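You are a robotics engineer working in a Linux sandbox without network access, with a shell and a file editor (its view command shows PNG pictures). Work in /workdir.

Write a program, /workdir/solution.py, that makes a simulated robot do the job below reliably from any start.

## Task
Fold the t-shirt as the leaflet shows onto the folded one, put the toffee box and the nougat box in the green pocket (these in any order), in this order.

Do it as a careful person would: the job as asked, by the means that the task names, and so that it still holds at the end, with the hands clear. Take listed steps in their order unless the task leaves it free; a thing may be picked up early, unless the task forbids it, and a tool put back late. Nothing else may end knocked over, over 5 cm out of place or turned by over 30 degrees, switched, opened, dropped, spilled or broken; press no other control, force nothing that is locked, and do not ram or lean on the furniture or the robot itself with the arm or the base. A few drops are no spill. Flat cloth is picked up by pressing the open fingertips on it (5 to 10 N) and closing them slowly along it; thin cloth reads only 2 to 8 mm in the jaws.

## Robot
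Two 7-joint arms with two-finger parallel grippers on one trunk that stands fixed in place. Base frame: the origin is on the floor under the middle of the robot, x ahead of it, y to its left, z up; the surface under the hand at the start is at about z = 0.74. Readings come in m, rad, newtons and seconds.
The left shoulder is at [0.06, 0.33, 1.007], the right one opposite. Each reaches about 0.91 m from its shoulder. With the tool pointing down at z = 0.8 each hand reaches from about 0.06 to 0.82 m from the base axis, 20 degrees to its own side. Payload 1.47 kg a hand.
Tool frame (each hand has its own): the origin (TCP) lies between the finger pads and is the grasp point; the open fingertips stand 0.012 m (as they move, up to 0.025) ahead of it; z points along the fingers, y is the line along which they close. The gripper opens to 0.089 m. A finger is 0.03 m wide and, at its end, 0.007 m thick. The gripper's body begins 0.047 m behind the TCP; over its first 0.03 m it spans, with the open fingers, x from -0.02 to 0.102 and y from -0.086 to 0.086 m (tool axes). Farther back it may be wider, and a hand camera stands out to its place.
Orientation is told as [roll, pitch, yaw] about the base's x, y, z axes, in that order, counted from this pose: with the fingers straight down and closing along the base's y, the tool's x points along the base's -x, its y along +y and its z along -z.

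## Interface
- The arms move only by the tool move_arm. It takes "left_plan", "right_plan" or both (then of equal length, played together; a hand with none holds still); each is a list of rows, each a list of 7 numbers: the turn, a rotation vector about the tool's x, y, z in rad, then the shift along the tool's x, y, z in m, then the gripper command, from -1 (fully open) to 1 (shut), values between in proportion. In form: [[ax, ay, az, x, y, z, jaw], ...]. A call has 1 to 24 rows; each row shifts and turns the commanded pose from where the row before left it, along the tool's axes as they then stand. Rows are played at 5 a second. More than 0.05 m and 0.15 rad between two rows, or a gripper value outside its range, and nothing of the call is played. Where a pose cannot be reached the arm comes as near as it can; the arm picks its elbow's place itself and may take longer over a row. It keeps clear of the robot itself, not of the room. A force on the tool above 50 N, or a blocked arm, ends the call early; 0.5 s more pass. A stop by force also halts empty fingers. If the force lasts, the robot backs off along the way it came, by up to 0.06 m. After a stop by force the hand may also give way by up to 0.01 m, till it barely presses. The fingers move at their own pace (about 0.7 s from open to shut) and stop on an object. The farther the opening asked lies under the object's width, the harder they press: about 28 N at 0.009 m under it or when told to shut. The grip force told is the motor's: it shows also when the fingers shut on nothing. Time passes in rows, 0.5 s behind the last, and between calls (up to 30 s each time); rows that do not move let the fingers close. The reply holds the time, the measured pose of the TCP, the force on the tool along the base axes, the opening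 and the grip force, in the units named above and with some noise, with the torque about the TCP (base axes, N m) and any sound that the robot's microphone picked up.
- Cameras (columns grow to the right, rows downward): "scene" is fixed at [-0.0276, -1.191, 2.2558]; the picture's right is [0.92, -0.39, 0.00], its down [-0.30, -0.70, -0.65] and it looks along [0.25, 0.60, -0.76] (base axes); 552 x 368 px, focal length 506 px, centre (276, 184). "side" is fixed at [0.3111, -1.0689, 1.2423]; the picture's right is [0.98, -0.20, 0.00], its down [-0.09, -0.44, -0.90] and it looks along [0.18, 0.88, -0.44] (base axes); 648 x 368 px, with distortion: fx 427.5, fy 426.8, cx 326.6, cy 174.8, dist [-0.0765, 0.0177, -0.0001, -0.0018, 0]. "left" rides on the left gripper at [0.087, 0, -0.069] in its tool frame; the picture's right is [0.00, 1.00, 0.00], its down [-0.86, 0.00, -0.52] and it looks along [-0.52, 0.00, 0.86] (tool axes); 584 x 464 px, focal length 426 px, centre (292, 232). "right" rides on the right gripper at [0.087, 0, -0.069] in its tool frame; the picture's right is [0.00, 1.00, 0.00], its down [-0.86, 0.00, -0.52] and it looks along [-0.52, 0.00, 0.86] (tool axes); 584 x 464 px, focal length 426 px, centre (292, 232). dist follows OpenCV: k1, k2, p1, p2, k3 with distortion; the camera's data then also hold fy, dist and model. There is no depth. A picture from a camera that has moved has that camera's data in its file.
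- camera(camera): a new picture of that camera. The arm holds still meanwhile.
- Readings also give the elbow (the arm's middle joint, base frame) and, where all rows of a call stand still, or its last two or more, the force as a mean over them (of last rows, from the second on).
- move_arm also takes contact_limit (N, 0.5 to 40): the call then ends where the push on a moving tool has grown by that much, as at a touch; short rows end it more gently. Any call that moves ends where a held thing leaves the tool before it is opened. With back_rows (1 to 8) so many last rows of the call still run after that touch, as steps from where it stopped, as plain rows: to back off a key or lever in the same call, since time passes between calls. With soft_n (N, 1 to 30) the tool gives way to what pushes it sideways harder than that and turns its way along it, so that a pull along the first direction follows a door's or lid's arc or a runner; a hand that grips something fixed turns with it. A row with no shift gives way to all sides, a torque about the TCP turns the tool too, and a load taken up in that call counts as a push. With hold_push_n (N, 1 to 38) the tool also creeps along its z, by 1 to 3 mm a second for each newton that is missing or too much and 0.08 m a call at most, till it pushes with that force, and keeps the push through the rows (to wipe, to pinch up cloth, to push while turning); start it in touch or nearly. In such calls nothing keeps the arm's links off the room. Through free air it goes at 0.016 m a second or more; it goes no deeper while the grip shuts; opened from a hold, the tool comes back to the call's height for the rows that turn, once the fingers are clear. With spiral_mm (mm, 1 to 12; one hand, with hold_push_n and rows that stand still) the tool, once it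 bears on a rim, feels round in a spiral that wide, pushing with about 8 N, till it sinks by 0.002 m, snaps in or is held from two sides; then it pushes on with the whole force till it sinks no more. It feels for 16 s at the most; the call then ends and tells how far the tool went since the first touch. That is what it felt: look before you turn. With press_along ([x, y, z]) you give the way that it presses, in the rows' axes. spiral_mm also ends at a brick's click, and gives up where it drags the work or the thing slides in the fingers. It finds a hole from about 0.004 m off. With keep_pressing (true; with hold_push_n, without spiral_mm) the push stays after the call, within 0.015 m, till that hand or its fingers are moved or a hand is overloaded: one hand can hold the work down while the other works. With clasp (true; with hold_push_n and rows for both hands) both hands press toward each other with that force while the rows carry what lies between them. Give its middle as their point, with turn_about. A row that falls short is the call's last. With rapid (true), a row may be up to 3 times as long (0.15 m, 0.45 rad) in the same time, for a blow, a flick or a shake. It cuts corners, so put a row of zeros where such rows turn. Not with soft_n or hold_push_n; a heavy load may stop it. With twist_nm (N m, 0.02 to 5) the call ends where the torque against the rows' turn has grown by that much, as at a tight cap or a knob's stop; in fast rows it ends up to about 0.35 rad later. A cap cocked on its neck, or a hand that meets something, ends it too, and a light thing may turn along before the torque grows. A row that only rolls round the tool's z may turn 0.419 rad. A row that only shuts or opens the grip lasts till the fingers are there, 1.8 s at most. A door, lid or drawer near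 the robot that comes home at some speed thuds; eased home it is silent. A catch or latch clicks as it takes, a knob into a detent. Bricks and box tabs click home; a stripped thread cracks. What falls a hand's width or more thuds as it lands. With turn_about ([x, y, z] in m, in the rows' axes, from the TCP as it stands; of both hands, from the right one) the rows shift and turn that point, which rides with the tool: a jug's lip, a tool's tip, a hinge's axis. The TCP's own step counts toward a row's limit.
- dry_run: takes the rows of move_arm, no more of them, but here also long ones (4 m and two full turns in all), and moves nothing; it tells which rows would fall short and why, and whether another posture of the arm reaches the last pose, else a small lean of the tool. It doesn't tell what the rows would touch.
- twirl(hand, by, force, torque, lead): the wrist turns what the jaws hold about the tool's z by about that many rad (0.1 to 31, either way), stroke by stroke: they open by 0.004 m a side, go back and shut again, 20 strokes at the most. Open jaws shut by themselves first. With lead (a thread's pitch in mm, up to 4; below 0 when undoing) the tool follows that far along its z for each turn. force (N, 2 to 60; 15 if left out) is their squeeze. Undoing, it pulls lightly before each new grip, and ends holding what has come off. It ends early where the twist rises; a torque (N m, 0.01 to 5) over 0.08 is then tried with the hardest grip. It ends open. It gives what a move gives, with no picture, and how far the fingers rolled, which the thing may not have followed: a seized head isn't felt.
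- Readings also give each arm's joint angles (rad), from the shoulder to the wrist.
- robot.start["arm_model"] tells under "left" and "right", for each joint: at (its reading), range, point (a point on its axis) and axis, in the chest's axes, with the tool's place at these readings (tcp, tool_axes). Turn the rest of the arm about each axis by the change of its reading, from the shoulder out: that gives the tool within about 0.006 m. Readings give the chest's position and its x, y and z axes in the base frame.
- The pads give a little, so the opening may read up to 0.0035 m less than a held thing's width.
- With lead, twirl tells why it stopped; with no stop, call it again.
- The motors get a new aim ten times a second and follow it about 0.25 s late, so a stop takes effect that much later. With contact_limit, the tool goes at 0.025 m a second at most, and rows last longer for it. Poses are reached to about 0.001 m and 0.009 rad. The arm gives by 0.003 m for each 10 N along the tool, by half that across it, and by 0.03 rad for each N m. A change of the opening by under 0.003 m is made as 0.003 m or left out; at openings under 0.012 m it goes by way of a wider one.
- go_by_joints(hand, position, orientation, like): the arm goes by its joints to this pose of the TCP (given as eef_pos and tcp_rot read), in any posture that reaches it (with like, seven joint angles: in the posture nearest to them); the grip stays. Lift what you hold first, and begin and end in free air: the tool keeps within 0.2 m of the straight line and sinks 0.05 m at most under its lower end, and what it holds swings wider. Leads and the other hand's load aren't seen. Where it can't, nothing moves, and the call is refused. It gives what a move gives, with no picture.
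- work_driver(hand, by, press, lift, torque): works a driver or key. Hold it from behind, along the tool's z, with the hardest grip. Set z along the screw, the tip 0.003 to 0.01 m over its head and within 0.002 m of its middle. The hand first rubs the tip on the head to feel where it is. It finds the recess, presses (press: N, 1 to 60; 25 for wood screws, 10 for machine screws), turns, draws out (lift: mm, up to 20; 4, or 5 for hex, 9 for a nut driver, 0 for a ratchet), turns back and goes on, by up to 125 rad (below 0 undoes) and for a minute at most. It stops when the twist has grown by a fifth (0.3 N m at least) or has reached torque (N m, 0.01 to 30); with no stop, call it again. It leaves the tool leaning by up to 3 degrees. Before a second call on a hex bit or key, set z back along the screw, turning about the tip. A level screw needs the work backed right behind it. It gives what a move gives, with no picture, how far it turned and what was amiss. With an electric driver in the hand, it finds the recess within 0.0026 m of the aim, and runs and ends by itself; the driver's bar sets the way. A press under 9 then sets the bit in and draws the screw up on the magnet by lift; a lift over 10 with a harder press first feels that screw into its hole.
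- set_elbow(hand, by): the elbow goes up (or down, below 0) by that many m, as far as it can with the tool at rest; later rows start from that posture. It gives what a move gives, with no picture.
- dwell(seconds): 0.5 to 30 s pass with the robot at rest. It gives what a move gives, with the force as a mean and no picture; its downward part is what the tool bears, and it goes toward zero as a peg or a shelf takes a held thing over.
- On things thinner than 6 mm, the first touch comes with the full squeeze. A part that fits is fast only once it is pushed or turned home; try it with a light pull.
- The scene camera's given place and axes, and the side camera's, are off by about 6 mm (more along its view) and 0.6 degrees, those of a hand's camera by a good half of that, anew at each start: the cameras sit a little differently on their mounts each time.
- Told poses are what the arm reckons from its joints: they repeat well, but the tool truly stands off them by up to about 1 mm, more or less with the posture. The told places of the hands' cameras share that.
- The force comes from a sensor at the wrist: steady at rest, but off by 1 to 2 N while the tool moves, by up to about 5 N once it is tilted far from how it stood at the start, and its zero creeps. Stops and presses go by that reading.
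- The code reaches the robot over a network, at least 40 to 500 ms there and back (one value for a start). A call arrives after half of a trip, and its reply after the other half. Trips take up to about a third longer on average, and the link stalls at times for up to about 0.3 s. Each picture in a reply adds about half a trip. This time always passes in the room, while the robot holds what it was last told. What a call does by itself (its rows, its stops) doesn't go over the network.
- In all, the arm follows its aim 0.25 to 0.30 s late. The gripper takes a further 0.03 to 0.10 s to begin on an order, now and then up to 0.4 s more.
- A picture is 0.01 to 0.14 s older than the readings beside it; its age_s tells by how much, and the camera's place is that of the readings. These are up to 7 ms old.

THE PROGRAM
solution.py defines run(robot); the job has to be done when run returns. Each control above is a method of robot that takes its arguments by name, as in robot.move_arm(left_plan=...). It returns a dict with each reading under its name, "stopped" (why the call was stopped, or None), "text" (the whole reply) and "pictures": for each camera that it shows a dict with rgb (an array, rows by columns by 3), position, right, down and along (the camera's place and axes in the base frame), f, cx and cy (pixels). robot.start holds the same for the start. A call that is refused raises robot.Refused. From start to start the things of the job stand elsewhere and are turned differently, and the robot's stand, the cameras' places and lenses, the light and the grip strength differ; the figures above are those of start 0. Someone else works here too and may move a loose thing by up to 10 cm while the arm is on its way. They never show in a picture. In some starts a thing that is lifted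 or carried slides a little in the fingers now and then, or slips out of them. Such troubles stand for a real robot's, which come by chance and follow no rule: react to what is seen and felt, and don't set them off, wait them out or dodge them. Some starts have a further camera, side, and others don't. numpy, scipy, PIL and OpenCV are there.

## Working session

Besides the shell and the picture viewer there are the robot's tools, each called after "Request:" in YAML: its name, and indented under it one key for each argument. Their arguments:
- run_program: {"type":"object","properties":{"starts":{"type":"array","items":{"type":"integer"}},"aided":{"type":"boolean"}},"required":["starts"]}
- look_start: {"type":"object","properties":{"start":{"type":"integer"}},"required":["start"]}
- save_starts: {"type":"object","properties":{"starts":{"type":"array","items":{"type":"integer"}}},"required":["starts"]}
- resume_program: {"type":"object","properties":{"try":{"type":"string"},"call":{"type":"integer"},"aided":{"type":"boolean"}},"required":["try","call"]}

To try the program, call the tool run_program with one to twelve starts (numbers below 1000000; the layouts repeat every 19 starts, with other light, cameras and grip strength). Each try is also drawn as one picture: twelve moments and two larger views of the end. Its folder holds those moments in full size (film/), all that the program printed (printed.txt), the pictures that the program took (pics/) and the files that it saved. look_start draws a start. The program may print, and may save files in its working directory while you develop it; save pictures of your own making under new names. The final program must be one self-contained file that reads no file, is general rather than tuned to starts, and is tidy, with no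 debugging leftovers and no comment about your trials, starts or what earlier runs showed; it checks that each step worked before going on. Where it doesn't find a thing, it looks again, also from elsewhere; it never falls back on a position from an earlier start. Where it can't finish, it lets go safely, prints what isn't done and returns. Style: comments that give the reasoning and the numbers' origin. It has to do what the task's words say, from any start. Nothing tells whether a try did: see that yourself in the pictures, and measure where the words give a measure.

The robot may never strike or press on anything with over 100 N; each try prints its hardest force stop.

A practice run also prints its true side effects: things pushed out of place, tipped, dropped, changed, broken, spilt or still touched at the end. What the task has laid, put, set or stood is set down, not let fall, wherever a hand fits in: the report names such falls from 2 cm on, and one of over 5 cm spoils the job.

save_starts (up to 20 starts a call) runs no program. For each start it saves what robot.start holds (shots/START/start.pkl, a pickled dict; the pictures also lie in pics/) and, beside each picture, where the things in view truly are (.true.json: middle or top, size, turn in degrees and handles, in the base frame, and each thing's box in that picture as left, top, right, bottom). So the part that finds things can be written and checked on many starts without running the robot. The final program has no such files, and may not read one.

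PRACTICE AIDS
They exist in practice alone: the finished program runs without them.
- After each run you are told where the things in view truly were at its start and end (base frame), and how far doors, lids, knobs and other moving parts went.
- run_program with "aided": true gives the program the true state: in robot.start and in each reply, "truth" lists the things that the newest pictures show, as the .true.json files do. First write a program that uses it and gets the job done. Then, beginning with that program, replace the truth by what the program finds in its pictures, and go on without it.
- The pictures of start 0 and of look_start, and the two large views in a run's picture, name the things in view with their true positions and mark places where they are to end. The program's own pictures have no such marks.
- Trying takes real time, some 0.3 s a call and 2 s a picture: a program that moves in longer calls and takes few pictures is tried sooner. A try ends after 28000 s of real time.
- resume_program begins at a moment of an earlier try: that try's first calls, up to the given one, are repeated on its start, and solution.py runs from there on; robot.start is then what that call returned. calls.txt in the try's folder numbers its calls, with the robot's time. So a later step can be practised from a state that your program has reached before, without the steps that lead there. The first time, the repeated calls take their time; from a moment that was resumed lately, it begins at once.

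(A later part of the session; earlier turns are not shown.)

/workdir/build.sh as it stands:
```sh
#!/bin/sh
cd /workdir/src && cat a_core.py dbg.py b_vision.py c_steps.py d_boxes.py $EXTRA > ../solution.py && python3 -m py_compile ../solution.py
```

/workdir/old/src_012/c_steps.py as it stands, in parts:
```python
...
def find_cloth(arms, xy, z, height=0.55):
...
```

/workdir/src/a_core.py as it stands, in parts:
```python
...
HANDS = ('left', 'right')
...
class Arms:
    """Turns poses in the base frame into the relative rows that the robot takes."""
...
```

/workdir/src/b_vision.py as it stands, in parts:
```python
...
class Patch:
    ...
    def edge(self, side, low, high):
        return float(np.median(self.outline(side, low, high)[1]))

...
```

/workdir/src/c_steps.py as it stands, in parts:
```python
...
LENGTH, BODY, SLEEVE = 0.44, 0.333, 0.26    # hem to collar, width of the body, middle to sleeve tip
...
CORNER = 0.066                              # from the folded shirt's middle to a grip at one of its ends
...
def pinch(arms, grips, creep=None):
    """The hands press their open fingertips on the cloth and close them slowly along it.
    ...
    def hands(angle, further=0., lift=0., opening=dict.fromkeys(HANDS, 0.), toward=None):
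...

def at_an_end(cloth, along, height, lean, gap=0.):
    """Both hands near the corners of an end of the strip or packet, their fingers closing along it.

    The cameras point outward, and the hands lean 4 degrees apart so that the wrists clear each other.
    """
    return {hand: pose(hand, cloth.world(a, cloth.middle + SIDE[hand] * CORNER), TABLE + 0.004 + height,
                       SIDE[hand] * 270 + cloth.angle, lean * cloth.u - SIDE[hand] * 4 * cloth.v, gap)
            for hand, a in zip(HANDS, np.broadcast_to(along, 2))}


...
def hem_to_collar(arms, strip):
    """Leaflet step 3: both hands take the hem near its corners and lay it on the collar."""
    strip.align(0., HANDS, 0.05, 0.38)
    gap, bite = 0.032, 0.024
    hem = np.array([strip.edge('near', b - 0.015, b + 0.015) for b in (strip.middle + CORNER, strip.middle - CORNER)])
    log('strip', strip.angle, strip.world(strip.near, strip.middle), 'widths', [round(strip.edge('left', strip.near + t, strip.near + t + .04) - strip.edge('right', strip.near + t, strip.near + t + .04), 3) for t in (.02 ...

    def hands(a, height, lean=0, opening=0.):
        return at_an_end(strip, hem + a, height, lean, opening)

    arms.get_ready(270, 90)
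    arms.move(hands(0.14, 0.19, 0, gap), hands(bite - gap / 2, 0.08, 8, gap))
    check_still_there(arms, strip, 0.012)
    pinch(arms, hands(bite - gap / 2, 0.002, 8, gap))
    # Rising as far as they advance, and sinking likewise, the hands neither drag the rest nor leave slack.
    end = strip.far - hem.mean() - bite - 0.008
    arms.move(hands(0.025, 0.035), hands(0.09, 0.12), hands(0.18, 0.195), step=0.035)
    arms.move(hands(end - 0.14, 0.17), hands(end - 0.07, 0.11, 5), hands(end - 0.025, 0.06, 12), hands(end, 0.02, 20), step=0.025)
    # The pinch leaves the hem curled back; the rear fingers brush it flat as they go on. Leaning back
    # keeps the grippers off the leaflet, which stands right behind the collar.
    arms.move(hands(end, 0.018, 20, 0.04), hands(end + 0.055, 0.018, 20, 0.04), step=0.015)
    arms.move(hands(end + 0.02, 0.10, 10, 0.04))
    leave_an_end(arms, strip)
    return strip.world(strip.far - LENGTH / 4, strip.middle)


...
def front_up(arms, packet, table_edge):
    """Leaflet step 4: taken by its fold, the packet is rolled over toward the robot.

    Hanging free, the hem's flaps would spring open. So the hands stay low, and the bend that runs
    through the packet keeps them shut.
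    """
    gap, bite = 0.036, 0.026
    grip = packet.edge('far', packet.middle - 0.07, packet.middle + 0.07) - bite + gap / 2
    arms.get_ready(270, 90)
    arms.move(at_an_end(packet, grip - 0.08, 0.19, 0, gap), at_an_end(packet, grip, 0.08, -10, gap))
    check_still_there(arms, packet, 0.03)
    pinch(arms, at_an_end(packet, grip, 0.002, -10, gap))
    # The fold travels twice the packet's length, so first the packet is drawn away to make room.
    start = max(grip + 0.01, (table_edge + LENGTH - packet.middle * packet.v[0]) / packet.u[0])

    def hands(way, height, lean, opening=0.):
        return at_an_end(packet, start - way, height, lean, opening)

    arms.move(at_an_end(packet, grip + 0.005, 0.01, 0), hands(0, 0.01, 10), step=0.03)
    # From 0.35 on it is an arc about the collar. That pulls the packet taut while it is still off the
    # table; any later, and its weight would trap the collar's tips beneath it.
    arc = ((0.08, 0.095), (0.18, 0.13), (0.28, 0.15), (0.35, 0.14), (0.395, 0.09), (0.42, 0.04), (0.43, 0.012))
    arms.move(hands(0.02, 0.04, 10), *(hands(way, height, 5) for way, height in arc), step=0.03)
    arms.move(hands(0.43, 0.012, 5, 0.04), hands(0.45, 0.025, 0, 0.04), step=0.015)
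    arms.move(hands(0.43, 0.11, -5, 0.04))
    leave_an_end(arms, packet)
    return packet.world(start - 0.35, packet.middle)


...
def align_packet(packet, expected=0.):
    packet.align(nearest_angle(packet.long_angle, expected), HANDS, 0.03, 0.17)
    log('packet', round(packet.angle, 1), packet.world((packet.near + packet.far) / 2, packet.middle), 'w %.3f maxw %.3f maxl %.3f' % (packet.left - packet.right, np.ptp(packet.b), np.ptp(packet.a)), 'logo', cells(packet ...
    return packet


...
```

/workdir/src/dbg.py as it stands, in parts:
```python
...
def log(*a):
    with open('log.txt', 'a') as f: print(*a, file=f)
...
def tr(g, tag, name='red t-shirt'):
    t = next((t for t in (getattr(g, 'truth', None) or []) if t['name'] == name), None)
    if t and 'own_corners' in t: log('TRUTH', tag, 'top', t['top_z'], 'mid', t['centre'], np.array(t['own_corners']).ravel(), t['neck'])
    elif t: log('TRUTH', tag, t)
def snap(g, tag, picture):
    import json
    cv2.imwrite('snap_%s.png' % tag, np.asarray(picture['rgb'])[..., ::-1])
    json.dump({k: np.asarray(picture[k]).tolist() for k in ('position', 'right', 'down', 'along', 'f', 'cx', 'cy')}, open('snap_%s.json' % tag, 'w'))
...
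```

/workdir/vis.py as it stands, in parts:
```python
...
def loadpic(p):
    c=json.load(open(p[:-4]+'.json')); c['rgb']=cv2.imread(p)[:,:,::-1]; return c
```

View /workdir/v/a.png

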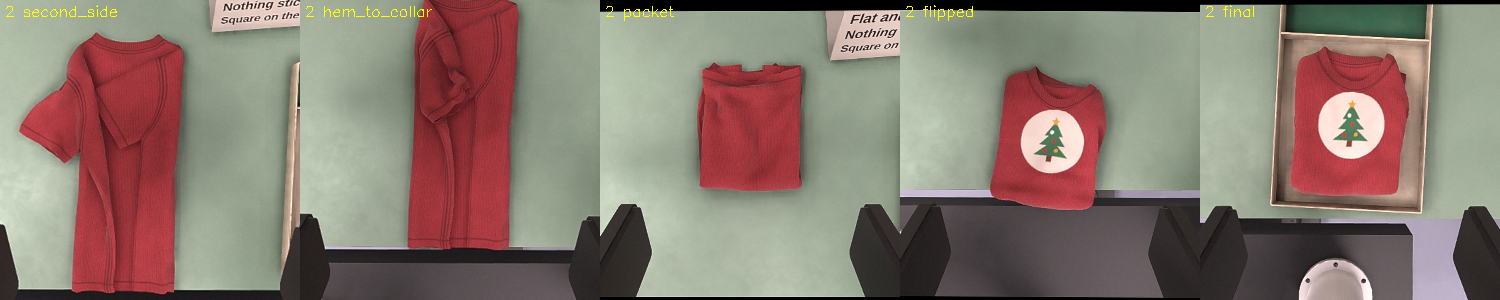

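```bash
cd /workdir && grep -n "camera\|go_by" runs/031_start0/calls.txt | tr '\n' ';'; grep -E "^(get_ready|find_cloth|look_down|front_up).* r t " runs/031_start0/log.txt | awk '{print $1,$4}' | sed -n 6,14p; python3 - <<'E'
p='src/c_steps.py'; s=open(p).read()
def rep(a,b):
    global s
    assert s.count(a)==1,(a,s.count(a)); s=s.replace(a,b)
rep("    gap, bite = 0.036, 0.026\n","    gap, bite, creep = V['flip']\n")
rep("pinch(arms, at_an_end(packet, grip, 0.002, -10, gap))","pinch(arms, at_an_end(packet, grip, 0.002, -10, gap), dict.fromkeys(HANDS, [*(-creep * packet.u), 0]))")
open(p,'w').write(s)
E
cat > src/x3.py <<'E'
def next_variant():
    import fcntl
    with open('/workdir/queue.txt', 'r+') as f:
        fcntl.flock(f, fcntl.LOCK_EX); L = f.read().strip().split('\n'); f.seek(0); f.truncate(); f.write('\n'.join(L[1:]) + '\n')
    return eval(L[0])
def run(robot):
    global V
    V=next_variant(); log('variant',V)
    arms = Arms(robot)
    p=align_packet(find_cloth(arms,(.48,-.03),.46,.013)); tr(arms,'turned')
    w=front_up(arms,p,.22)
    p=align_packet(find_cloth(arms,w,.46,.013)); tr(arms,'flipped'); snap(arms,'flipped',p.picture)
E
EXTRA=x3.py ./build.sh; cat > queue.txt <<'E'
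dict(flip=(.036,.026,1))
dict(flip=(.03,.02,1))
dict(flip=(.03,.018,0))
E
```

```text
2:2 5.0 s go_by_joints;3:3 6.3 s go_by_joints;5:5 8.5 s camera;7:7 10.8 s camera;9:9 14.1 s camera;18:18 44.0 s camera;20:20 47.0 s camera;29:29 70.9 s camera;31:31 78.9 s go_by_joints;32:32 84.8 s go_by_joints;34:34 88.1 s camera;44:44 116.0 s camera;51:51 131.3 s camera;53:53 136.7 s go_by_joints;54:54 139.6 s go_by_joints;56:56 142.8 s camera;66:66 167.7 s camera;68:68 170.5 s camera;70:70 173.5 s go_by_joints;71:71 175.0 s go_by_joints;73:73 177.0 s camera;78:78 184.8 s camera;88:88 206.3 s camera;look_down:387<find_cloth:397 70.8
get_ready:191<hem_to_collar:583 73.8
get_ready:192<hem_to_collar:583 78.9
look_down:387<find_cloth:397 116.0
look_down:387<find_cloth:397 131.2
get_ready:191<front_up:636 133.9
get_ready:192<front_up:636 136.7
front_up:637<fold_shirt:758 142.7
front_up:646<fold_shirt:758 154.5
```

Request:
resume_program:
  try: "031_start0"
  call: 51
  aided: true

```text
start 0: the program ran to its end; ended at 163 s after 17 calls; force stops 0; side effects: none; picture: runs/038_start0/film.png
truly, at the start (base frame, m): red t-shirt middle [0.451, -0.03, 0.742], its own corners (two of the hem, then the upper outer ends) [[0.219, 0.137, 0.742], [0.22, -0.196, 0.742], [0.566, -0.282, 0.743], [0.566, 0.223, 0.743]], the middle of its top edge [0.654, -0.03, 0.742], 100% lying open; toffee box middle [0.327, 0.28, 0.751], turned 23.0 degrees; green pocket top [0.54, -0.488, 0.744], turned -84.0 degrees; nougat box middle [0.463, 0.385, 0.75], turned 177.0 degrees; gift tray middle [0.399, -0.501, 0.754], turned -84.0 degrees; folded red t-shirt middle [0.361, -0.504, 0.754], turned -85.0 degrees
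truly, at the end (base frame, m): red t-shirt middle [0.301, -0.034, 0.753], its own corners (two of the hem, then the upper outer ends) [[0.4, -0.007, 0.743], [0.399, -0.077, 0.747], [0.325, 0.012, 0.749], [0.34, -0.085, 0.761]], the middle of its top edge [0.416, -0.04, 0.742], 27% lying open; toffee box middle [0.327, 0.28, 0.751], turned 23.0 degrees; green pocket top [0.54, -0.488, 0.744], turned -84.0 degrees; nougat box middle [0.463, 0.385, 0.75], turned 177.0 degrees
```

Request:
resume_program:
  try: "031_start0"
  call: 51
  aided: true

```text
start 0: the program crashed; ended at 151 s after 11 calls; force stops 0; side effects: tee is still touched; picture: runs/039_start0/film.png
truly, at the start (base frame, m): red t-shirt middle [0.451, -0.03, 0.742], its own corners (two of the hem, then the upper outer ends) [[0.219, 0.137, 0.742], [0.22, -0.196, 0.742], [0.566, -0.282, 0.743], [0.566, 0.223, 0.743]], the middle of its top edge [0.654, -0.03, 0.742], 100% lying open; toffee box middle [0.327, 0.28, 0.751], turned 23.0 degrees; green pocket top [0.54, -0.488, 0.744], turned -84.0 degrees; nougat box middle [0.463, 0.385, 0.75], turned 177.0 degrees; gift tray middle [0.399, -0.501, 0.754], turned -84.0 degrees; folded red t-shirt middle [0.361, -0.504, 0.754], turned -85.0 degrees
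truly, at the end (base frame, m): red t-shirt middle [0.571, -0.045, 0.75], its own corners (two of the hem, then the upper outer ends) [[0.453, -0.025, 0.744], [0.455, -0.09, 0.744], [0.55, -0.001, 0.749], [0.546, -0.1, 0.745]], the middle of its top edge [0.469, -0.05, 0.742], 27% lying open; toffee box middle [0.327, 0.28, 0.751], turned 23.0 degrees; green pocket top [0.54, -0.488, 0.744], turned -84.0 degrees; nougat box middle [0.463, 0.385, 0.75], turned 177.0 degrees; folding leaflet middle [0.763, -0.41, 0.873], turned -88.0 degrees
Traceback (most recent call last):
  File "solution.py", line 1089, in run
    w=front_up(arms,p,.22)
  File "solution.py", line 646, in front_up
    arms.move(at_an_end(packet, grip + 0.005, 0.01, 0), hands(0, 0.01, 10), step=0.03)
    ~~~~~~~~~^^^^^^^^^^^^^^^^^^^^^^^^^^^^^^^^^^^^^^^^^^^^^^^^^^^^^^^^^^^^^^^^^^^^^^^^^
  File "solution.py", line 168, in move
    raise Trouble('the arm was ' + (self.reading['stopped'] or 'short of its aim'))
<run_path>.Trouble: the arm was stopped in row 5 (left hand): the held thing left the tool; the commanded pose is now the measured one
```

Request:
resume_program:
  try: "031_start0"
  call: 51
  aided: true

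```text
start 0: the program crashed; ended at 156 s after 11 calls; force stops 0; side effects: tee is still touched; picture: runs/040_start0/film.png
truly, at the start (base frame, m): red t-shirt middle [0.451, -0.03, 0.742], its own corners (two of the hem, then the upper outer ends) [[0.219, 0.137, 0.742], [0.22, -0.196, 0.742], [0.566, -0.282, 0.743], [0.566, 0.223, 0.743]], the middle of its top edge [0.654, -0.03, 0.742], 100% lying open; toffee box middle [0.327, 0.28, 0.751], turned 23.0 degrees; green pocket top [0.54, -0.488, 0.744], turned -84.0 degrees; nougat box middle [0.463, 0.385, 0.75], turned 177.0 degrees; gift tray middle [0.399, -0.501, 0.754], turned -84.0 degrees; folded red t-shirt middle [0.361, -0.504, 0.754], turned -85.0 degrees
truly, at the end (base frame, m): red t-shirt middle [0.565, -0.046, 0.751], its own corners (two of the hem, then the upper outer ends) [[0.446, -0.026, 0.745], [0.45, -0.091, 0.745], [0.543, -0.002, 0.749], [0.538, -0.1, 0.746]], the middle of its top edge [0.462, -0.051, 0.742], 27% lying open; toffee box middle [0.327, 0.28, 0.751], turned 23.0 degrees; green pocket top [0.54, -0.488, 0.744], turned -84.0 degrees; nougat box middle [0.463, 0.385, 0.75], turned 177.0 degrees; folding leaflet middle [0.763, -0.41, 0.873], turned -88.0 degrees
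Traceback (most recent call last):
  File "solution.py", line 1089, in run
    w=front_up(arms,p,.22)
  File "solution.py", line 646, in front_up
    arms.move(at_an_end(packet, grip + 0.005, 0.01, 0), hands(0, 0.01, 10), step=0.03)
    ~~~~~~~~~^^^^^^^^^^^^^^^^^^^^^^^^^^^^^^^^^^^^^^^^^^^^^^^^^^^^^^^^^^^^^^^^^^^^^^^^^
  File "solution.py", line 168, in move
    raise Trouble('the arm was ' + (self.reading['stopped'] or 'short of its aim'))
<run_path>.Trouble: the arm was stopped in row 5 (left hand): the held thing left the tool; the commanded pose is now the measured one
```

```bash
cd /workdir; cat > ff.py <<'E'
import sys,glob,re,vis,cv2,numpy as np
ims=[]
for r in sys.argv[1:]:
    d=glob.glob(f'runs/{r}_start*')[0]; L=open(d+'/log.txt').read().split('\n')
    print(d[5:],*[l for l in L if l.startswith('variant')])
    print('  ',[l for l in L if l.startswith('TRUTH flipped')][-1][14:150]); print('  ',[l for l in L if l.startswith('packet')][-1][:70], [re.search(r'gap (\S+)',l)[1] for l in L if re.match(r'(pinch:\d+<)?front_up',l)][6:12])
    p=vis.loadpic(d+'/snap_flipped.png'); c=p['position']; im=vis.top(p,.765,c[0]-.17,c[0]+.17,c[1]-.15,c[1]+.15,.001,False)[:336,:296].copy()
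    cv2.putText(im,r,(3,16),0,.55,(0,255,255),2); ims.append(im)
cv2.imwrite('v/a.png',np.hstack(ims))
E
python3 ff.py 038 039 040; grep "TRUTH flipped" runs/031_start0/log.txt
```

```text
038_start0 variant {'flip': (0.036, 0.026, 1)}
   top 0.775 mid [0.301, -0.034, 0.753] [ 0.4   -0.007  0.743  0.399 -0.077  0.747  0.325  0.012  0.749  0.34  -0.085  0.761] [0.416, -0.04
   packet -0.4 [ 0.314 -0.029] w 0.186 maxw 0.188 maxl 0.224 logo [ 0.305 ['0.0077', '0.0084', '0.0067', '0.0077', '0.0065', '0.0077']
039_start0 variant {'flip': (0.03, 0.02, 1)}
TRUTH flipped top 0.776 mid [0.298, -0.035, 0.753] [ 0.395 -0.008  0.742  0.392 -0.077  0.747  0.323  0.01   0.752  0.339 -0.086  0.765] [0.414, -0.041, 0.742]Traceback (most recent call last):
  File "/workdir/ff.py", line 6, in <module>
    print('  ',[l for l in L if l.startswith('TRUTH flipped')][-1][14:150]); print('  ',[l for l in L if l.startswith('packet')][-1][:70], [re.search(r'gap (\S+)',l)[1] for l in L if re.match(r'(pinch:\d+<)?front_up',l)][6:12])
               ~~~~~~~~~~~~~~~~~~~~~~~~~~~~~~~~~~~~~~~~~~~~~~~^^^^
IndexError: list index out of range
```

View /workdir/v/a.png

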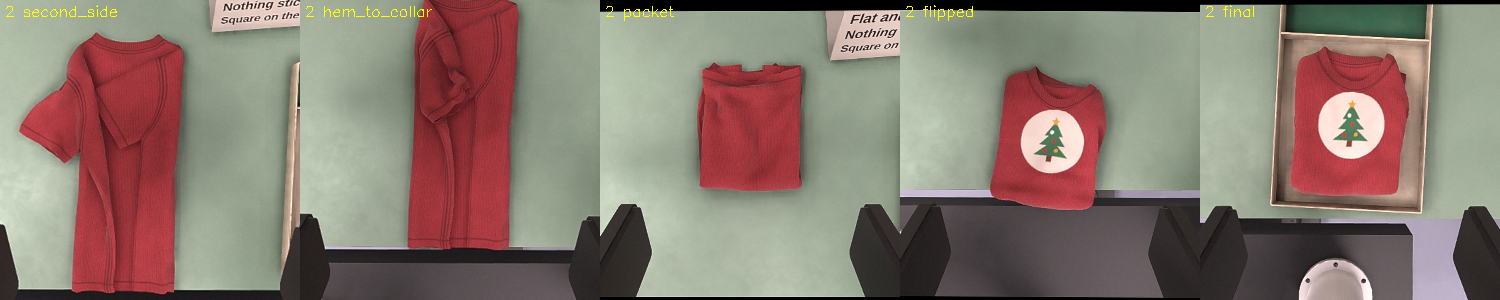

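```bash
cd /workdir && for r in 039 040; do grep -E "^(pinch:[0-9]+<)?front_up" runs/${r}_start0/log.txt | sed 's/ clear.*//' | tail -4 | cut -c1-150; done; for d in runs/031_start* runs/029_start*; do grep -E "^(pinch:[0-9]+<)?front_up" $d/log.txt | grep -o "gap [0-9.]*" | sed -n 7,12p | cut -c7- | tr '\n' ' '; echo -n "| "; done; cat > queue.txt <<'E'
dict(flip=(.042,.031,1))
dict(flip=(.046,.036,1))
dict(flip=(.042,.031,0))
E
```

```text
pinch:448<front_up:639 l t 148.5 [0.579 0.03  0.746] err [ 3. -0.  3.] F [1.5, 0.5, 6.5] gap 0.0065 5.5
pinch:448<front_up:639 r t 148.5 [ 0.576 -0.1    0.75 ] err [3. 0. 5.] F [0.5, 0.0, 9.1] gap 0.0065 17.7
front_up:646<run:1089 l t 150.5 [0.661 0.029 0.752] err [-1. -0. -3.] F [0.2, 0.0, 0.8] gap 0.0 20.0
front_up:646<run:1089 r t 150.5 [ 0.657 -0.102  0.754] err [-2.  1. -1.] F [-1.2, 0.4, 2.4] gap 0.0053 28.0
pinch:448<front_up:639 l t 154.2 [0.587 0.028 0.746] err [-0. -2.  2.] F [-0.7, -0.2, 7.0] gap 0.0067 4.6
pinch:448<front_up:639 r t 154.2 [ 0.586 -0.102  0.747] err [ 1. -1.  1.] F [-1.0, 0.1, 7.5] gap 0.0067 5.2
front_up:646<run:1089 l t 155.7 [0.66  0.027 0.753] err [-2. -2. -2.] F [0.1, -0.2, 0.4] gap 0.0 17.8
front_up:646<run:1089 r t 155.7 [ 0.658 -0.105  0.754] err [-1. -2. -2.] F [-1.1, 0.2, 0.8] gap 0.0029 27.7
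0079 0079 0067 0077 0065 0072 | 0071 0044 0065 0041 0061 0037 | 008 008 0072 0067 0072 0072 | 0071 0071 0061 0068 0048 0068 | 008 0088 0072 0077 0067 0077 | 0073 008 0063 0073 0032 0073 | 0068 0088 0048 0079 0044 0079 | 0064 0076 0052 0068 0028 0068 | 0065 0085 0048 0071 0044 0071 | 0065 0081 0059 0073 0057 0073 | 0076 0089 0065 0081 0057 0073 | 008 0071 0067 0067 0063 0067 | 007 007 0063 0067 0063 0067 | 0088 0077 008 0072 008 0072 | 0083 0077 0077 0067 0077 0067 | 0087 0072 0072 006 0069 0057 | 0066 0066 0024 0063 0024 0063 | 0055 0084 0048 0077 004 0073 | 006 0076 002 0064 002 006 | 0085 0088 0068 0071 0065 0068 | | 0071 0077 006 0068 0044 006 | 0068 0076 0064 0068 0064 0068 | 0068 0081 0065 0077 0065 0077 | 
```

Request:
resume_program:
  try: "031_start0"
  call: 51
  aided: true

```text
start 0: the program ran to its end; ended at 165 s after 17 calls; force stops 0; side effects: none; picture: runs/041_start0/film.png
truly, at the start (base frame, m): red t-shirt middle [0.451, -0.03, 0.742], its own corners (two of the hem, then the upper outer ends) [[0.219, 0.137, 0.742], [0.22, -0.196, 0.742], [0.566, -0.282, 0.743], [0.566, 0.223, 0.743]], the middle of its top edge [0.654, -0.03, 0.742], 100% lying open; toffee box middle [0.327, 0.28, 0.751], turned 23.0 degrees; green pocket top [0.54, -0.488, 0.744], turned -84.0 degrees; nougat box middle [0.463, 0.385, 0.75], turned 177.0 degrees; gift tray middle [0.399, -0.501, 0.754], turned -84.0 degrees; folded red t-shirt middle [0.361, -0.504, 0.754], turned -85.0 degrees
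truly, at the end (base frame, m): red t-shirt middle [0.294, -0.035, 0.754], its own corners (two of the hem, then the upper outer ends) [[0.394, -0.013, 0.742], [0.389, -0.085, 0.747], [0.32, 0.008, 0.753], [0.331, -0.088, 0.764]], the middle of its top edge [0.407, -0.044, 0.742], 27% lying open; toffee box middle [0.327, 0.28, 0.751], turned 23.0 degrees; green pocket top [0.54, -0.488, 0.744], turned -84.0 degrees; nougat box middle [0.463, 0.385, 0.75], turned 177.0 degrees
```

Request:
resume_program:
  try: "031_start0"
  call: 51
  aided: true

```text
start 0: the program ran to its end; ended at 166 s after 17 calls; force stops 0; side effects: none; picture: runs/042_start0/film.png
truly, at the start (base frame, m): red t-shirt middle [0.451, -0.03, 0.742], its own corners (two of the hem, then the upper outer ends) [[0.219, 0.137, 0.742], [0.22, -0.196, 0.742], [0.566, -0.282, 0.743], [0.566, 0.223, 0.743]], the middle of its top edge [0.654, -0.03, 0.742], 100% lying open; toffee box middle [0.327, 0.28, 0.751], turned 23.0 degrees; green pocket top [0.54, -0.488, 0.744], turned -84.0 degrees; nougat box middle [0.463, 0.385, 0.75], turned 177.0 degrees; gift tray middle [0.399, -0.501, 0.754], turned -84.0 degrees; folded red t-shirt middle [0.361, -0.504, 0.754], turned -85.0 degrees
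truly, at the end (base frame, m): red t-shirt middle [0.289, -0.033, 0.753], its own corners (two of the hem, then the upper outer ends) [[0.391, -0.01, 0.743], [0.387, -0.08, 0.745], [0.312, 0.013, 0.752], [0.33, -0.082, 0.764]], the middle of its top edge [0.402, -0.038, 0.742], 27% lying open; toffee box middle [0.327, 0.28, 0.751], turned 23.0 degrees; green pocket top [0.54, -0.488, 0.744], turned -84.0 degrees; nougat box middle [0.463, 0.385, 0.75], turned 177.0 degrees
```

Request:
resume_program:
  try: "031_start0"
  call: 51
  aided: true

```text
start 0: the program ran to its end; ended at 169 s after 17 calls; force stops 0; side effects: none; picture: runs/043_start0/film.png
truly, at the start (base frame, m): red t-shirt middle [0.451, -0.03, 0.742], its own corners (two of the hem, then the upper outer ends) [[0.219, 0.137, 0.742], [0.22, -0.196, 0.742], [0.566, -0.282, 0.743], [0.566, 0.223, 0.743]], the middle of its top edge [0.654, -0.03, 0.742], 100% lying open; toffee box middle [0.327, 0.28, 0.751], turned 23.0 degrees; green pocket top [0.54, -0.488, 0.744], turned -84.0 degrees; nougat box middle [0.463, 0.385, 0.75], turned 177.0 degrees; gift tray middle [0.399, -0.501, 0.754], turned -84.0 degrees; folded red t-shirt middle [0.361, -0.504, 0.754], turned -85.0 degrees
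truly, at the end (base frame, m): red t-shirt middle [0.301, -0.032, 0.753], its own corners (two of the hem, then the upper outer ends) [[0.401, -0.007, 0.743], [0.395, -0.076, 0.746], [0.326, 0.013, 0.75], [0.34, -0.084, 0.764]], the middle of its top edge [0.415, -0.036, 0.742], 27% lying open; toffee box middle [0.327, 0.28, 0.751], turned 23.0 degrees; green pocket top [0.54, -0.488, 0.744], turned -84.0 degrees; nougat box middle [0.463, 0.385, 0.75], turned 177.0 degrees
```

```bash
cd /workdir; python3 ff.py 038 041 042 043
```

```text
038_start0 variant {'flip': (0.036, 0.026, 1)}
   top 0.775 mid [0.301, -0.034, 0.753] [ 0.4   -0.007  0.743  0.399 -0.077  0.747  0.325  0.012  0.749  0.34  -0.085  0.761] [0.416, -0.04
   packet -0.4 [ 0.314 -0.029] w 0.186 maxw 0.188 maxl 0.224 logo [ 0.305 ['0.0077', '0.0084', '0.0067', '0.0077', '0.0065', '0.0077']
041_start0 variant {'flip': (0.042, 0.031, 1)}
   top 0.78 mid [0.294, -0.035, 0.754] [ 0.394 -0.013  0.742  0.389 -0.085  0.747  0.32   0.008  0.753  0.331 -0.088  0.764] [0.407, -0.044
   packet -2.7 [ 0.305 -0.03 ] w 0.187 maxw 0.191 maxl 0.226 logo [ 0.298 ['0.0079', '0.0084', '0.0072', '0.0079', '0.0072', '0.0079']
042_start0 variant {'flip': (0.046, 0.036, 1)}
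   top 0.776 mid [0.289, -0.033, 0.753] [ 0.391 -0.01   0.743  0.387 -0.08   0.745  0.312  0.013  0.752  0.33  -0.082  0.764] [0.402, -0.03
   packet -0.0 [ 0.301 -0.028] w 0.182 maxw 0.186 maxl 0.225 logo [ 0.293 ['0.0067', '0.0079', '0.0065', '0.0077', '0.0065', '0.0077']
043_start0 variant {'flip': (0.042, 0.031, 0)}
   top 0.775 mid [0.301, -0.032, 0.753] [ 0.401 -0.007  0.743  0.395 -0.076  0.746  0.326  0.013  0.75   0.34  -0.084  0.764] [0.415, -0.03
   packet -0.8 [ 0.313 -0.027] w 0.187 maxw 0.191 maxl 0.225 logo [ 0.305 ['0.0084', '0.0089', '0.0077', '0.0079', '0.0072', '0.0077']
```

View /workdir/v/a.png

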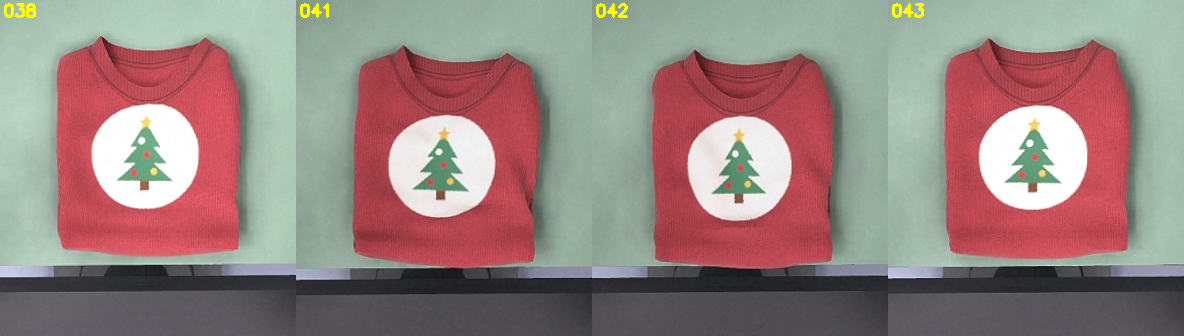

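```bash
cd /workdir && python3 - <<'E'
import glob,re
for step in ('face_down','second_side','hem_to_collar','onto_pile'):
    print(step)
    out=[]
    for d in sorted(glob.glob('runs/031_start*')+glob.glob('runs/029_start*')):
        g={'l':[],'r':[]}
        for l in open(d+'/log.txt'):
            m=re.match(r'(pinch:\d+<)?%s\S* ([lr]) t .* gap (\S+) (\S+)'%step,l)
            if m and float(m[3])<.012: g[m[2]].append(round(float(m[3])*1e4))
        if g['l']: out.append('%d>%d/%d>%d'%(g['l'][0],min(g['l']),g['r'][0],min(g['r'])))
    print('  ',' '.join(out))
E
```

```text
face_down
   52>48/63>41 56>51/51>51 48>48/51>51 57>48/60>36 49>46/53>53 59>35/77>64 52>48/52>48 68>65/71>65 51>49/59>43 44>44/53>48 48>48/52>48 53>47/68>59 55>53/55>53 68>68/48>48 48>48/48>48 44>44/54>51 64>51/51>51 53>49/53>49 55>48/79>68 52>44/48>48 65>61/54>51 43>43/49>49 41>41/35>35 44>44/76>61
second_side
   22>22/33>33 48>24/56>45 35>24/45>45 24>24/24>24 24>21/38>35 24>24/68>33 40>16/24>24 68>61/61>27 16>16/24>24 36>32/44>44 40>24/44>40 56>25/59>31 65>41/55>24 51>37/61>31 40>40/51>45 44>41/31>27 48>48/48>45 53>35/49>49 24>24/59>33 60>40/24>24 48>48/37>37 49>43/43>43 41>32/43>43 48>36/44>44
hem_to_collar
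   30>30/70>22 35>35/45>40 40>35/32>29 57>33/63>33 49>46/24>24 59>33/44>44 40>24/52>44 54>37/65>48 60>41/56>32 36>32/36>24 71>59/43>40 31>31/67>31 82>61/54>48 48>40/56>35 51>48/31>31 40>35/35>32 66>32/35>24 77>64/64>40 44>40/64>44 65>37/68>31 57>32/35>35 73>51/35>35 67>36/63>36
onto_pile
   70>67/81>70 83>77/104>96 88>80/88>77 81>75/111>111 77>63/105>95 84>79/97>84 68>60/92>84 109>99/112>99 83>71/100>92 80>72/100>92 99>96/105>96 72>67/108>96 85>82/92>88 91>83/91>83 92>85/109>95 99>88/88>80 66>59/101>88 92>88/92>84 76>68/88>80 109>99/99>88 97>89/81>65 76>67/111>97 97>92/97>92
```

```bash
cd /workdir && python3 - <<'E'
p='src/c_steps.py'; s=open(p).read()
def rep(a,b):
    global s
    assert s.count(a)==1,(a,s.count(a)); s=s.replace(a,b)
rep('''    gap, bite, creep = V['flip']
    grip = packet.edge('far', packet.middle - 0.07, packet.middle + 0.07) - bite + gap / 2
''','''    gap, bite = 0.043, 0.032                        # the thick fold slides out of a bite of 0.02
    grip = end_at_the_grips(packet, 'far') - bite + gap / 2
''')
rep(", dict.fromkeys(HANDS, [*(-creep * packet.u), 0]))",")")
rep('''    start = max(grip + 0.01, (table_edge + LENGTH - packet.middle * packet.v[0]) / packet.u[0])
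''','''    start = max(grip.mean() + 0.01, (table_edge + LENGTH - packet.middle * packet.v[0]) / packet.u[0])
''')
rep("return at_an_end(packet, start - way, height, lean, opening)","return at_an_end(packet, grip - grip.mean() + start - way, height, lean, opening)")
rep('''    hem = np.array([strip.edge('near', b - 0.015, b + 0.015) for b in (strip.middle + CORNER, strip.middle - CORNER)])
''','''    hem = end_at_the_grips(strip, 'near')
''')
rep('''def at_an_end(cloth''','''def end_at_the_grips(cloth, end):
    """How far along the 'near' or 'far' end lies, at the left and at the right hand's place."""
    return np.array([cloth.edge(end, b - 0.015, b + 0.015) for b in (cloth.middle + CORNER, cloth.middle - CORNER)])


def at_an_end(cloth''')
rep("for hand, a in zip(HANDS, np.broadcast_to(along, 2))}","for hand, a in zip(HANDS, along)}")
rep("end = strip.far - hem.mean() - bite - 0.008","end = strip.far - hem.mean() - bite - 0.002")
rep("hands(end + 0.055, 0.018, 20, 0.04)","hands(end + 0.05, 0.018, 20, 0.04)")
rep("hands(end + 0.02, 0.10, 10, 0.04)","hands(end + 0.01, 0.10, 10, 0.04)")
open(p,'w').write(s)
E
cat > final.sh <<'E'
#!/bin/sh
cd /workdir/src && cat a_core.py b_vision.py c_steps.py d_boxes.py | grep -v '#DBG' > ../solution.py && python3 -m py_compile ../solution.py
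E
chmod +x final.sh; ./final.sh; wc -l solution.py; python3 -m pyflakes solution.py 2>&1 | head; awk 'length>125{print FILENAME": "FNR": "length}' solution.py; sed -n '/the shirt$/,/the boxes$/p' solution.py | sed -n '150,400p'
```

```text
1011 solution.py
python3.13: No module named pyflakes
solution.py: 396: 128
solution.py: 488: 140
solution.py: 539: 130
solution.py: 621: 126
solution.py: 623: 189
solution.py: 624: 131
solution.py: 632: 129
solution.py: 964: 127
def hem_to_collar(arms, strip):
    """Leaflet step 3: both hands take the hem near its corners and lay it on the collar."""
    strip.align(0., HANDS, 0.05, 0.38)
    gap, bite = 0.032, 0.024
    hem = end_at_the_grips(strip, 'near')

    def hands(a, height, lean=0, opening=0.):
        return at_an_end(strip, hem + a, height, lean, opening)

    arms.get_ready(270, 90)
    arms.move(hands(0.14, 0.19, 0, gap), hands(bite - gap / 2, 0.08, 8, gap))
    check_still_there(arms, strip, 0.012)
    pinch(arms, hands(bite - gap / 2, 0.002, 8, gap))
    # Rising as far as they advance, and sinking likewise, the hands neither drag the rest nor leave slack.
    end = strip.far - hem.mean() - bite - 0.002
    arms.move(hands(0.025, 0.035), hands(0.09, 0.12), hands(0.18, 0.195), step=0.035)
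    arms.move(hands(end - 0.14, 0.17), hands(end - 0.07, 0.11, 5), hands(end - 0.025, 0.06, 12), hands(end, 0.02, 20), step=0.025)
    # The pinch leaves the hem curled back; the rear fingers brush it flat as they go on. Leaning back
    # keeps the grippers off the leaflet, which stands right behind the collar.
    arms.move(hands(end, 0.018, 20, 0.04), hands(end + 0.05, 0.018, 20, 0.04), step=0.015)
    arms.move(hands(end + 0.01, 0.10, 10, 0.04))
    leave_an_end(arms, strip)
    return strip.world(strip.far - LENGTH / 4, strip.middle)


def slide(arms, start, goal, yaw, turn=0., floor=TABLE):
    """Open fingertips, pressed on with 4 N, take all layers of the packet along over what it lies on."""
    def at(share, height=0.):
        return pose('right', start + share * (goal - start), floor + 0.008 + height, yaw + share * turn, gap=0.07)

    tip, axes, gap = at(0, 0.12)
    arms.move({'right': (tip, attitude((yaw + 180) / 2), gap)}, *({'right': at(0, height)} for height in (0.05, 0.02, 0)))
    arms.press('right', 4, STILL, STILL, STILL, STILL)
    height = arms.aim['right'][0][2] - at(0)[0][2]
    arms.press('right', 4, at(0.5, height), at(1, height))
    arms.move({'right': arms.shifted('right', [0, 0, 0.06])}, may_stop=True)    # leaving the cloth may count as a loss
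    arms.move({'right': pose('right', goal, 0.9, (yaw + turn + 180) / 2, gap=0.07)})


def turn_round(arms, packet, by):
    """Turns the packet on the table. Rolled over toward the robot, it must start with its collar that way."""
    start = packet.world((packet.near + packet.far) / 2, packet.middle)
    goal = np.array([min(start[0], 0.48), start[1]])
    if beyond_reach('right', np.array([*start, TABLE]), DOWN):
        # Too far for an upright hand: a slanted one first draws it near, fingers side by side.
        outward = away('right', start)
        halfway = start - 0.15 * outward
        slide(arms, start, halfway, 180 + np.degrees(np.arctan2(outward[1], outward[0])))
        return halfway, 0
    turn = by * 1.05                                # the cloth twists, and lags the fingers by a twentieth
    slide(arms, start, goal, 180 - turn / 2, turn)
    return goal, by


def front_up(arms, packet, table_edge):
    """Leaflet step 4: taken by its fold, the packet is rolled over toward the robot.

    Hanging free, the hem's flaps would spring open. So the hands stay low, and the bend that runs
    through the packet keeps them shut.
    """
    gap, bite = 0.043, 0.032                        # the thick fold slides out of a bite of 0.02
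    grip = end_at_the_grips(packet, 'far') - bite + gap / 2
    arms.get_ready(270, 90)
    arms.move(at_an_end(packet, grip - 0.08, 0.19, 0, gap), at_an_end(packet, grip, 0.08, -10, gap))
    check_still_there(arms, packet, 0.03)
    pinch(arms, at_an_end(packet, grip, 0.002, -10, gap))
    # The fold travels twice the packet's length, so first the packet is drawn away to make room.
    start = max(grip.mean() + 0.01, (table_edge + LENGTH - packet.middle * packet.v[0]) / packet.u[0])

    def hands(way, height, lean, opening=0.):
        return at_an_end(packet, grip - grip.mean() + start - way, height, lean, opening)

    arms.move(at_an_end(packet, grip + 0.005, 0.01, 0), hands(0, 0.01, 10), step=0.03)
    # From 0.35 on it is an arc about the collar. That pulls the packet taut while it is still off the
    # table; any later, and its weight would trap the collar's tips beneath it.
    arc = ((0.08, 0.095), (0.18, 0.13), (0.28, 0.15), (0.35, 0.14), (0.395, 0.09), (0.42, 0.04), (0.43, 0.012))
    arms.move(hands(0.02, 0.04, 10), *(hands(way, height, 5) for way, height in arc), step=0.03)
    arms.move(hands(0.43, 0.012, 5, 0.04), hands(0.45, 0.025, 0, 0.04), step=0.015)
    arms.move(hands(0.43, 0.11, -5, 0.04))
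    leave_an_end(arms, packet)
    return packet.world(start - 0.35, packet.middle)


def onto_pile(arms, packet, pile):
    """Carries the packet by its sides, near the shoulders, and lays it on the pile with its fold first."""
    gap, bite, shoulder_in, scoop = 0.056, 0.046, 0.072, 19
    length = packet.far - packet.near
    grip = packet.far - shoulder_in
    edges = {hand: packet.edge(hand, grip - 0.015, grip + 0.015) - packet.middle for hand in HANDS}

    def hands(frame, a, z, lean, inset, opening=0., shift=0., which=HANDS):
        return {hand: (np.array([*(frame.world(a, frame.middle + edges[hand] - SIDE[hand] * inset) + shift), z]),
                       attitude(180 + frame.angle, -SIDE[hand] * lean[hand] * frame.v), opening) for hand in which}

    # Slanted inward, the outer fingers stay on the table and scoop up the lower half too.
    scooping = dict.fromkeys(HANDS, scoop)
    low = TABLE + 0.004 + gap / 2 * np.sin(np.radians(scoop))
    arms.get_ready(180, 180)
    arms.move(hands(packet, grip, 0.95, scooping, -0.06, gap), hands(packet, grip, low + 0.08, scooping, bite - gap / 2, gap))
    check_still_there(arms, packet, 0.03)
    pinch(arms, hands(packet, grip, low, scooping, bite - gap / 2, gap), {hand: [*(-SIDE[hand] * np.cos(np.radians(scoop)) * packet.v), -0.5 * np.sin(np.radians(scoop))] for hand in HANDS})
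    inset = np.mean([SIDE[hand] * (packet.middle + edges[hand] - arms.measured(hand)[0][:2] @ packet.v) for hand in HANDS]) - 0.002

    # The left arm reaches over the tray only with a flat hand. If 50 degrees won't do, the packet is laid
    # short, and the right hand draws it the rest of the way, along the line through its middle.
    top = PILE
    end = (pile.near + pile.far) / 2 + length / 2 - shoulder_in + 0.001
    draw = (length / 2 - shoulder_in) * pile.u + (edges['right'] + inset) * pile.v
    draw /= np.linalg.norm(draw)
    choices = [({'left': slant, 'right': 45}, -short * draw) for short in np.arange(0, 0.1, 0.005) for slant in (35, 40, 45, 50)]
    lean, shift = min(choices, key=lambda choice: max(
        stretch('left', *hands(pile, end, top + 0.025, choice[0], inset, 0., choice[1])['left'][:2]), FARTHEST - 0.01))

    hang = length - shoulder_in
    arms.move(hands(packet, grip - 0.005, TABLE + 0.04, dict.fromkeys(HANDS, 30), inset),
              hands(packet, grip - 0.01, TABLE + hang + 0.05, lean, inset), step=0.03)
    check_held(arms)

    def over(back, height):
        return hands(pile, end - back, top + height, lean, inset, 0., shift)

    arms.move(over(hang - 0.04, hang + 0.025), step=0.03)
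    check_held(arms)
    arms.move(over(hang - 0.045, hang - 0.015), over(0.04, 0.07), over(0.012, 0.04), over(0, 0.024), step=0.02)
    for hand, place in (('left', shift), ('right', -0.1 * shift)):
        # The lower finger slips out from under the edge, and stays above the tray's rim.
        arms.move(*(hands(pile, end, top + height, lean, reach, opening, place, [hand]) for height, reach, opening in (
            (0.024, inset, 0.), (0.024, inset, 0.026), (0.024, inset, 0.026), (0.032, -0.02, 0.026))), step=0.012)
        arms.move(hands(pile, end, top + 0.1, lean, -0.04, 0.026, place, [hand]))
    arms.move({'left': arms.shifted('left', [-0.03, 0.3, 0.1])})
    arms.move({'left': pose('left', (0.42, 0.4), HIGH, 180, gap=OPEN)}, may_stop=True)


def pat_down(arms, pile):
    """The grips leave the folds bulging. Light presses, a hand's width apart, crease them flat."""
    def at(a, b, height):
        return {'right': pose('right', pile.centre + pile.world(a, b), PILE + height, 180 + pile.angle, gap=0.025)}

    arms.move(at(0, 0, 0.12))
    for a in (-0.085, -0.035, 0.015, 0.06):
        for b in (0, 0.06, -0.06):
            arms.move(at(a, b, 0.06), at(a, b, 0.035))
            arms.move(at(a, b, 0), step=0.01, contact_limit=4, may_stop=True)
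            arms.move(at(a, b, 0.06), may_stop=True)
    arms.move(at(0, 0, 0.12))


def overhangs(arms, pile):
    """Shirt and pile have one outline: what it has gained on a side is the shirt's overhang there.

    Returns that outline, and the overhangs at its far, near, left and right side.
    """
    both = find_cloth(arms, pile.centre, 0.48, 0.033)
    both.turn_to(pile.angle)
    left, right = (SIDE[side] * (both.edge(side, pile.near + 0.03, pile.far - 0.04) - getattr(pile, side)) for side in HANDS)
    return both, (both.a.max() - pile.far, pile.near - both.a.min(), left, right)


def square_up(arms, pile):
    """Neatens the shirt on the pile, and tells whether it then lies within the 0.025 that is allowed."""
    both, (far, near, left, right) = overhangs(arms, pile)
    if max(far, near, left, right) > 0.02:          # sliding can wrinkle it, so less is left alone
        middle = cells(both.logo).mean(0) if shows_front(both) else both.centre
        slide(arms, middle, middle - 0.7 * pile.world(far - near, left - right), 180 + pile.angle, floor=PILE)
    pat_down(arms, pile)
    both, sides = overhangs(arms, pile)
    return shows_front(both) and max(sides) < 0.025


def shows_front(packet):
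    """The white print on the chest is 0.11 across."""
    return packet.logo.sum() * CELL ** 2 > 0.004


def align_packet(packet, expected=0.):
    packet.align(nearest_angle(packet.long_angle, expected), HANDS, 0.03, 0.17)
    return packet


def fold_shirt(arms):
    """Looks at the shirt and does the step that its outline calls for, till it lies on the pile."""
    where, height, thickness = np.array([0.48, 0.]), 0.6, 0.003
    collar = 0.                                     # where the collar points
    table_edge = None
    mishaps = 0
    for _ in range(14):
        cloth = find_cloth(arms, where, height, thickness)
        where = cloth.centre
        table_edge = table_edge or cloth.points[:, 0].min()        # the table reaches at least to the hem
        try:
            if cloth.long < 0.3 and shows_front(cloth):
                pile = align_packet(find_cloth(arms, (0.42, -0.45), 0.5, 0.02))
                onto_pile(arms, align_packet(cloth), pile)
                return pile
            if cloth.long < 0.3:
                packet = align_packet(cloth, collar)
                by = (180 - packet.angle + 90) % 360 - 90
                if abs(by) > 15:
                    where, turned = turn_round(arms, packet, by)
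                    collar = packet.angle + turned
                else:
                    where = front_up(arms, align_packet(packet), table_edge)
                continue
            cloth.turn_to((cloth.long_angle + 45) % 90 - 45)
            span = np.ptp(cloth.b)
            step = face_down if span > 2 * SLEEVE - 0.06 else second_side if span > WIDTH + 0.04 else hem_to_collar
            if abs(LENGTH - np.ptp(cloth.a)) > 0.05:
                break
            where = step(arms, cloth)
            height, thickness = (0.46, 0.013) if step is hem_to_collar else (0.55, 0.005)
        except Trouble as trouble:
            mishaps += 1
            if mishaps > 3:
                raise
            arms.let_go()
            arms.get_ready(10, 180)
    raise Trouble('the shirt lies in a shape that no step of the leaflet starts from')


# --------------------------------------------------------------------------------------- the boxes
```

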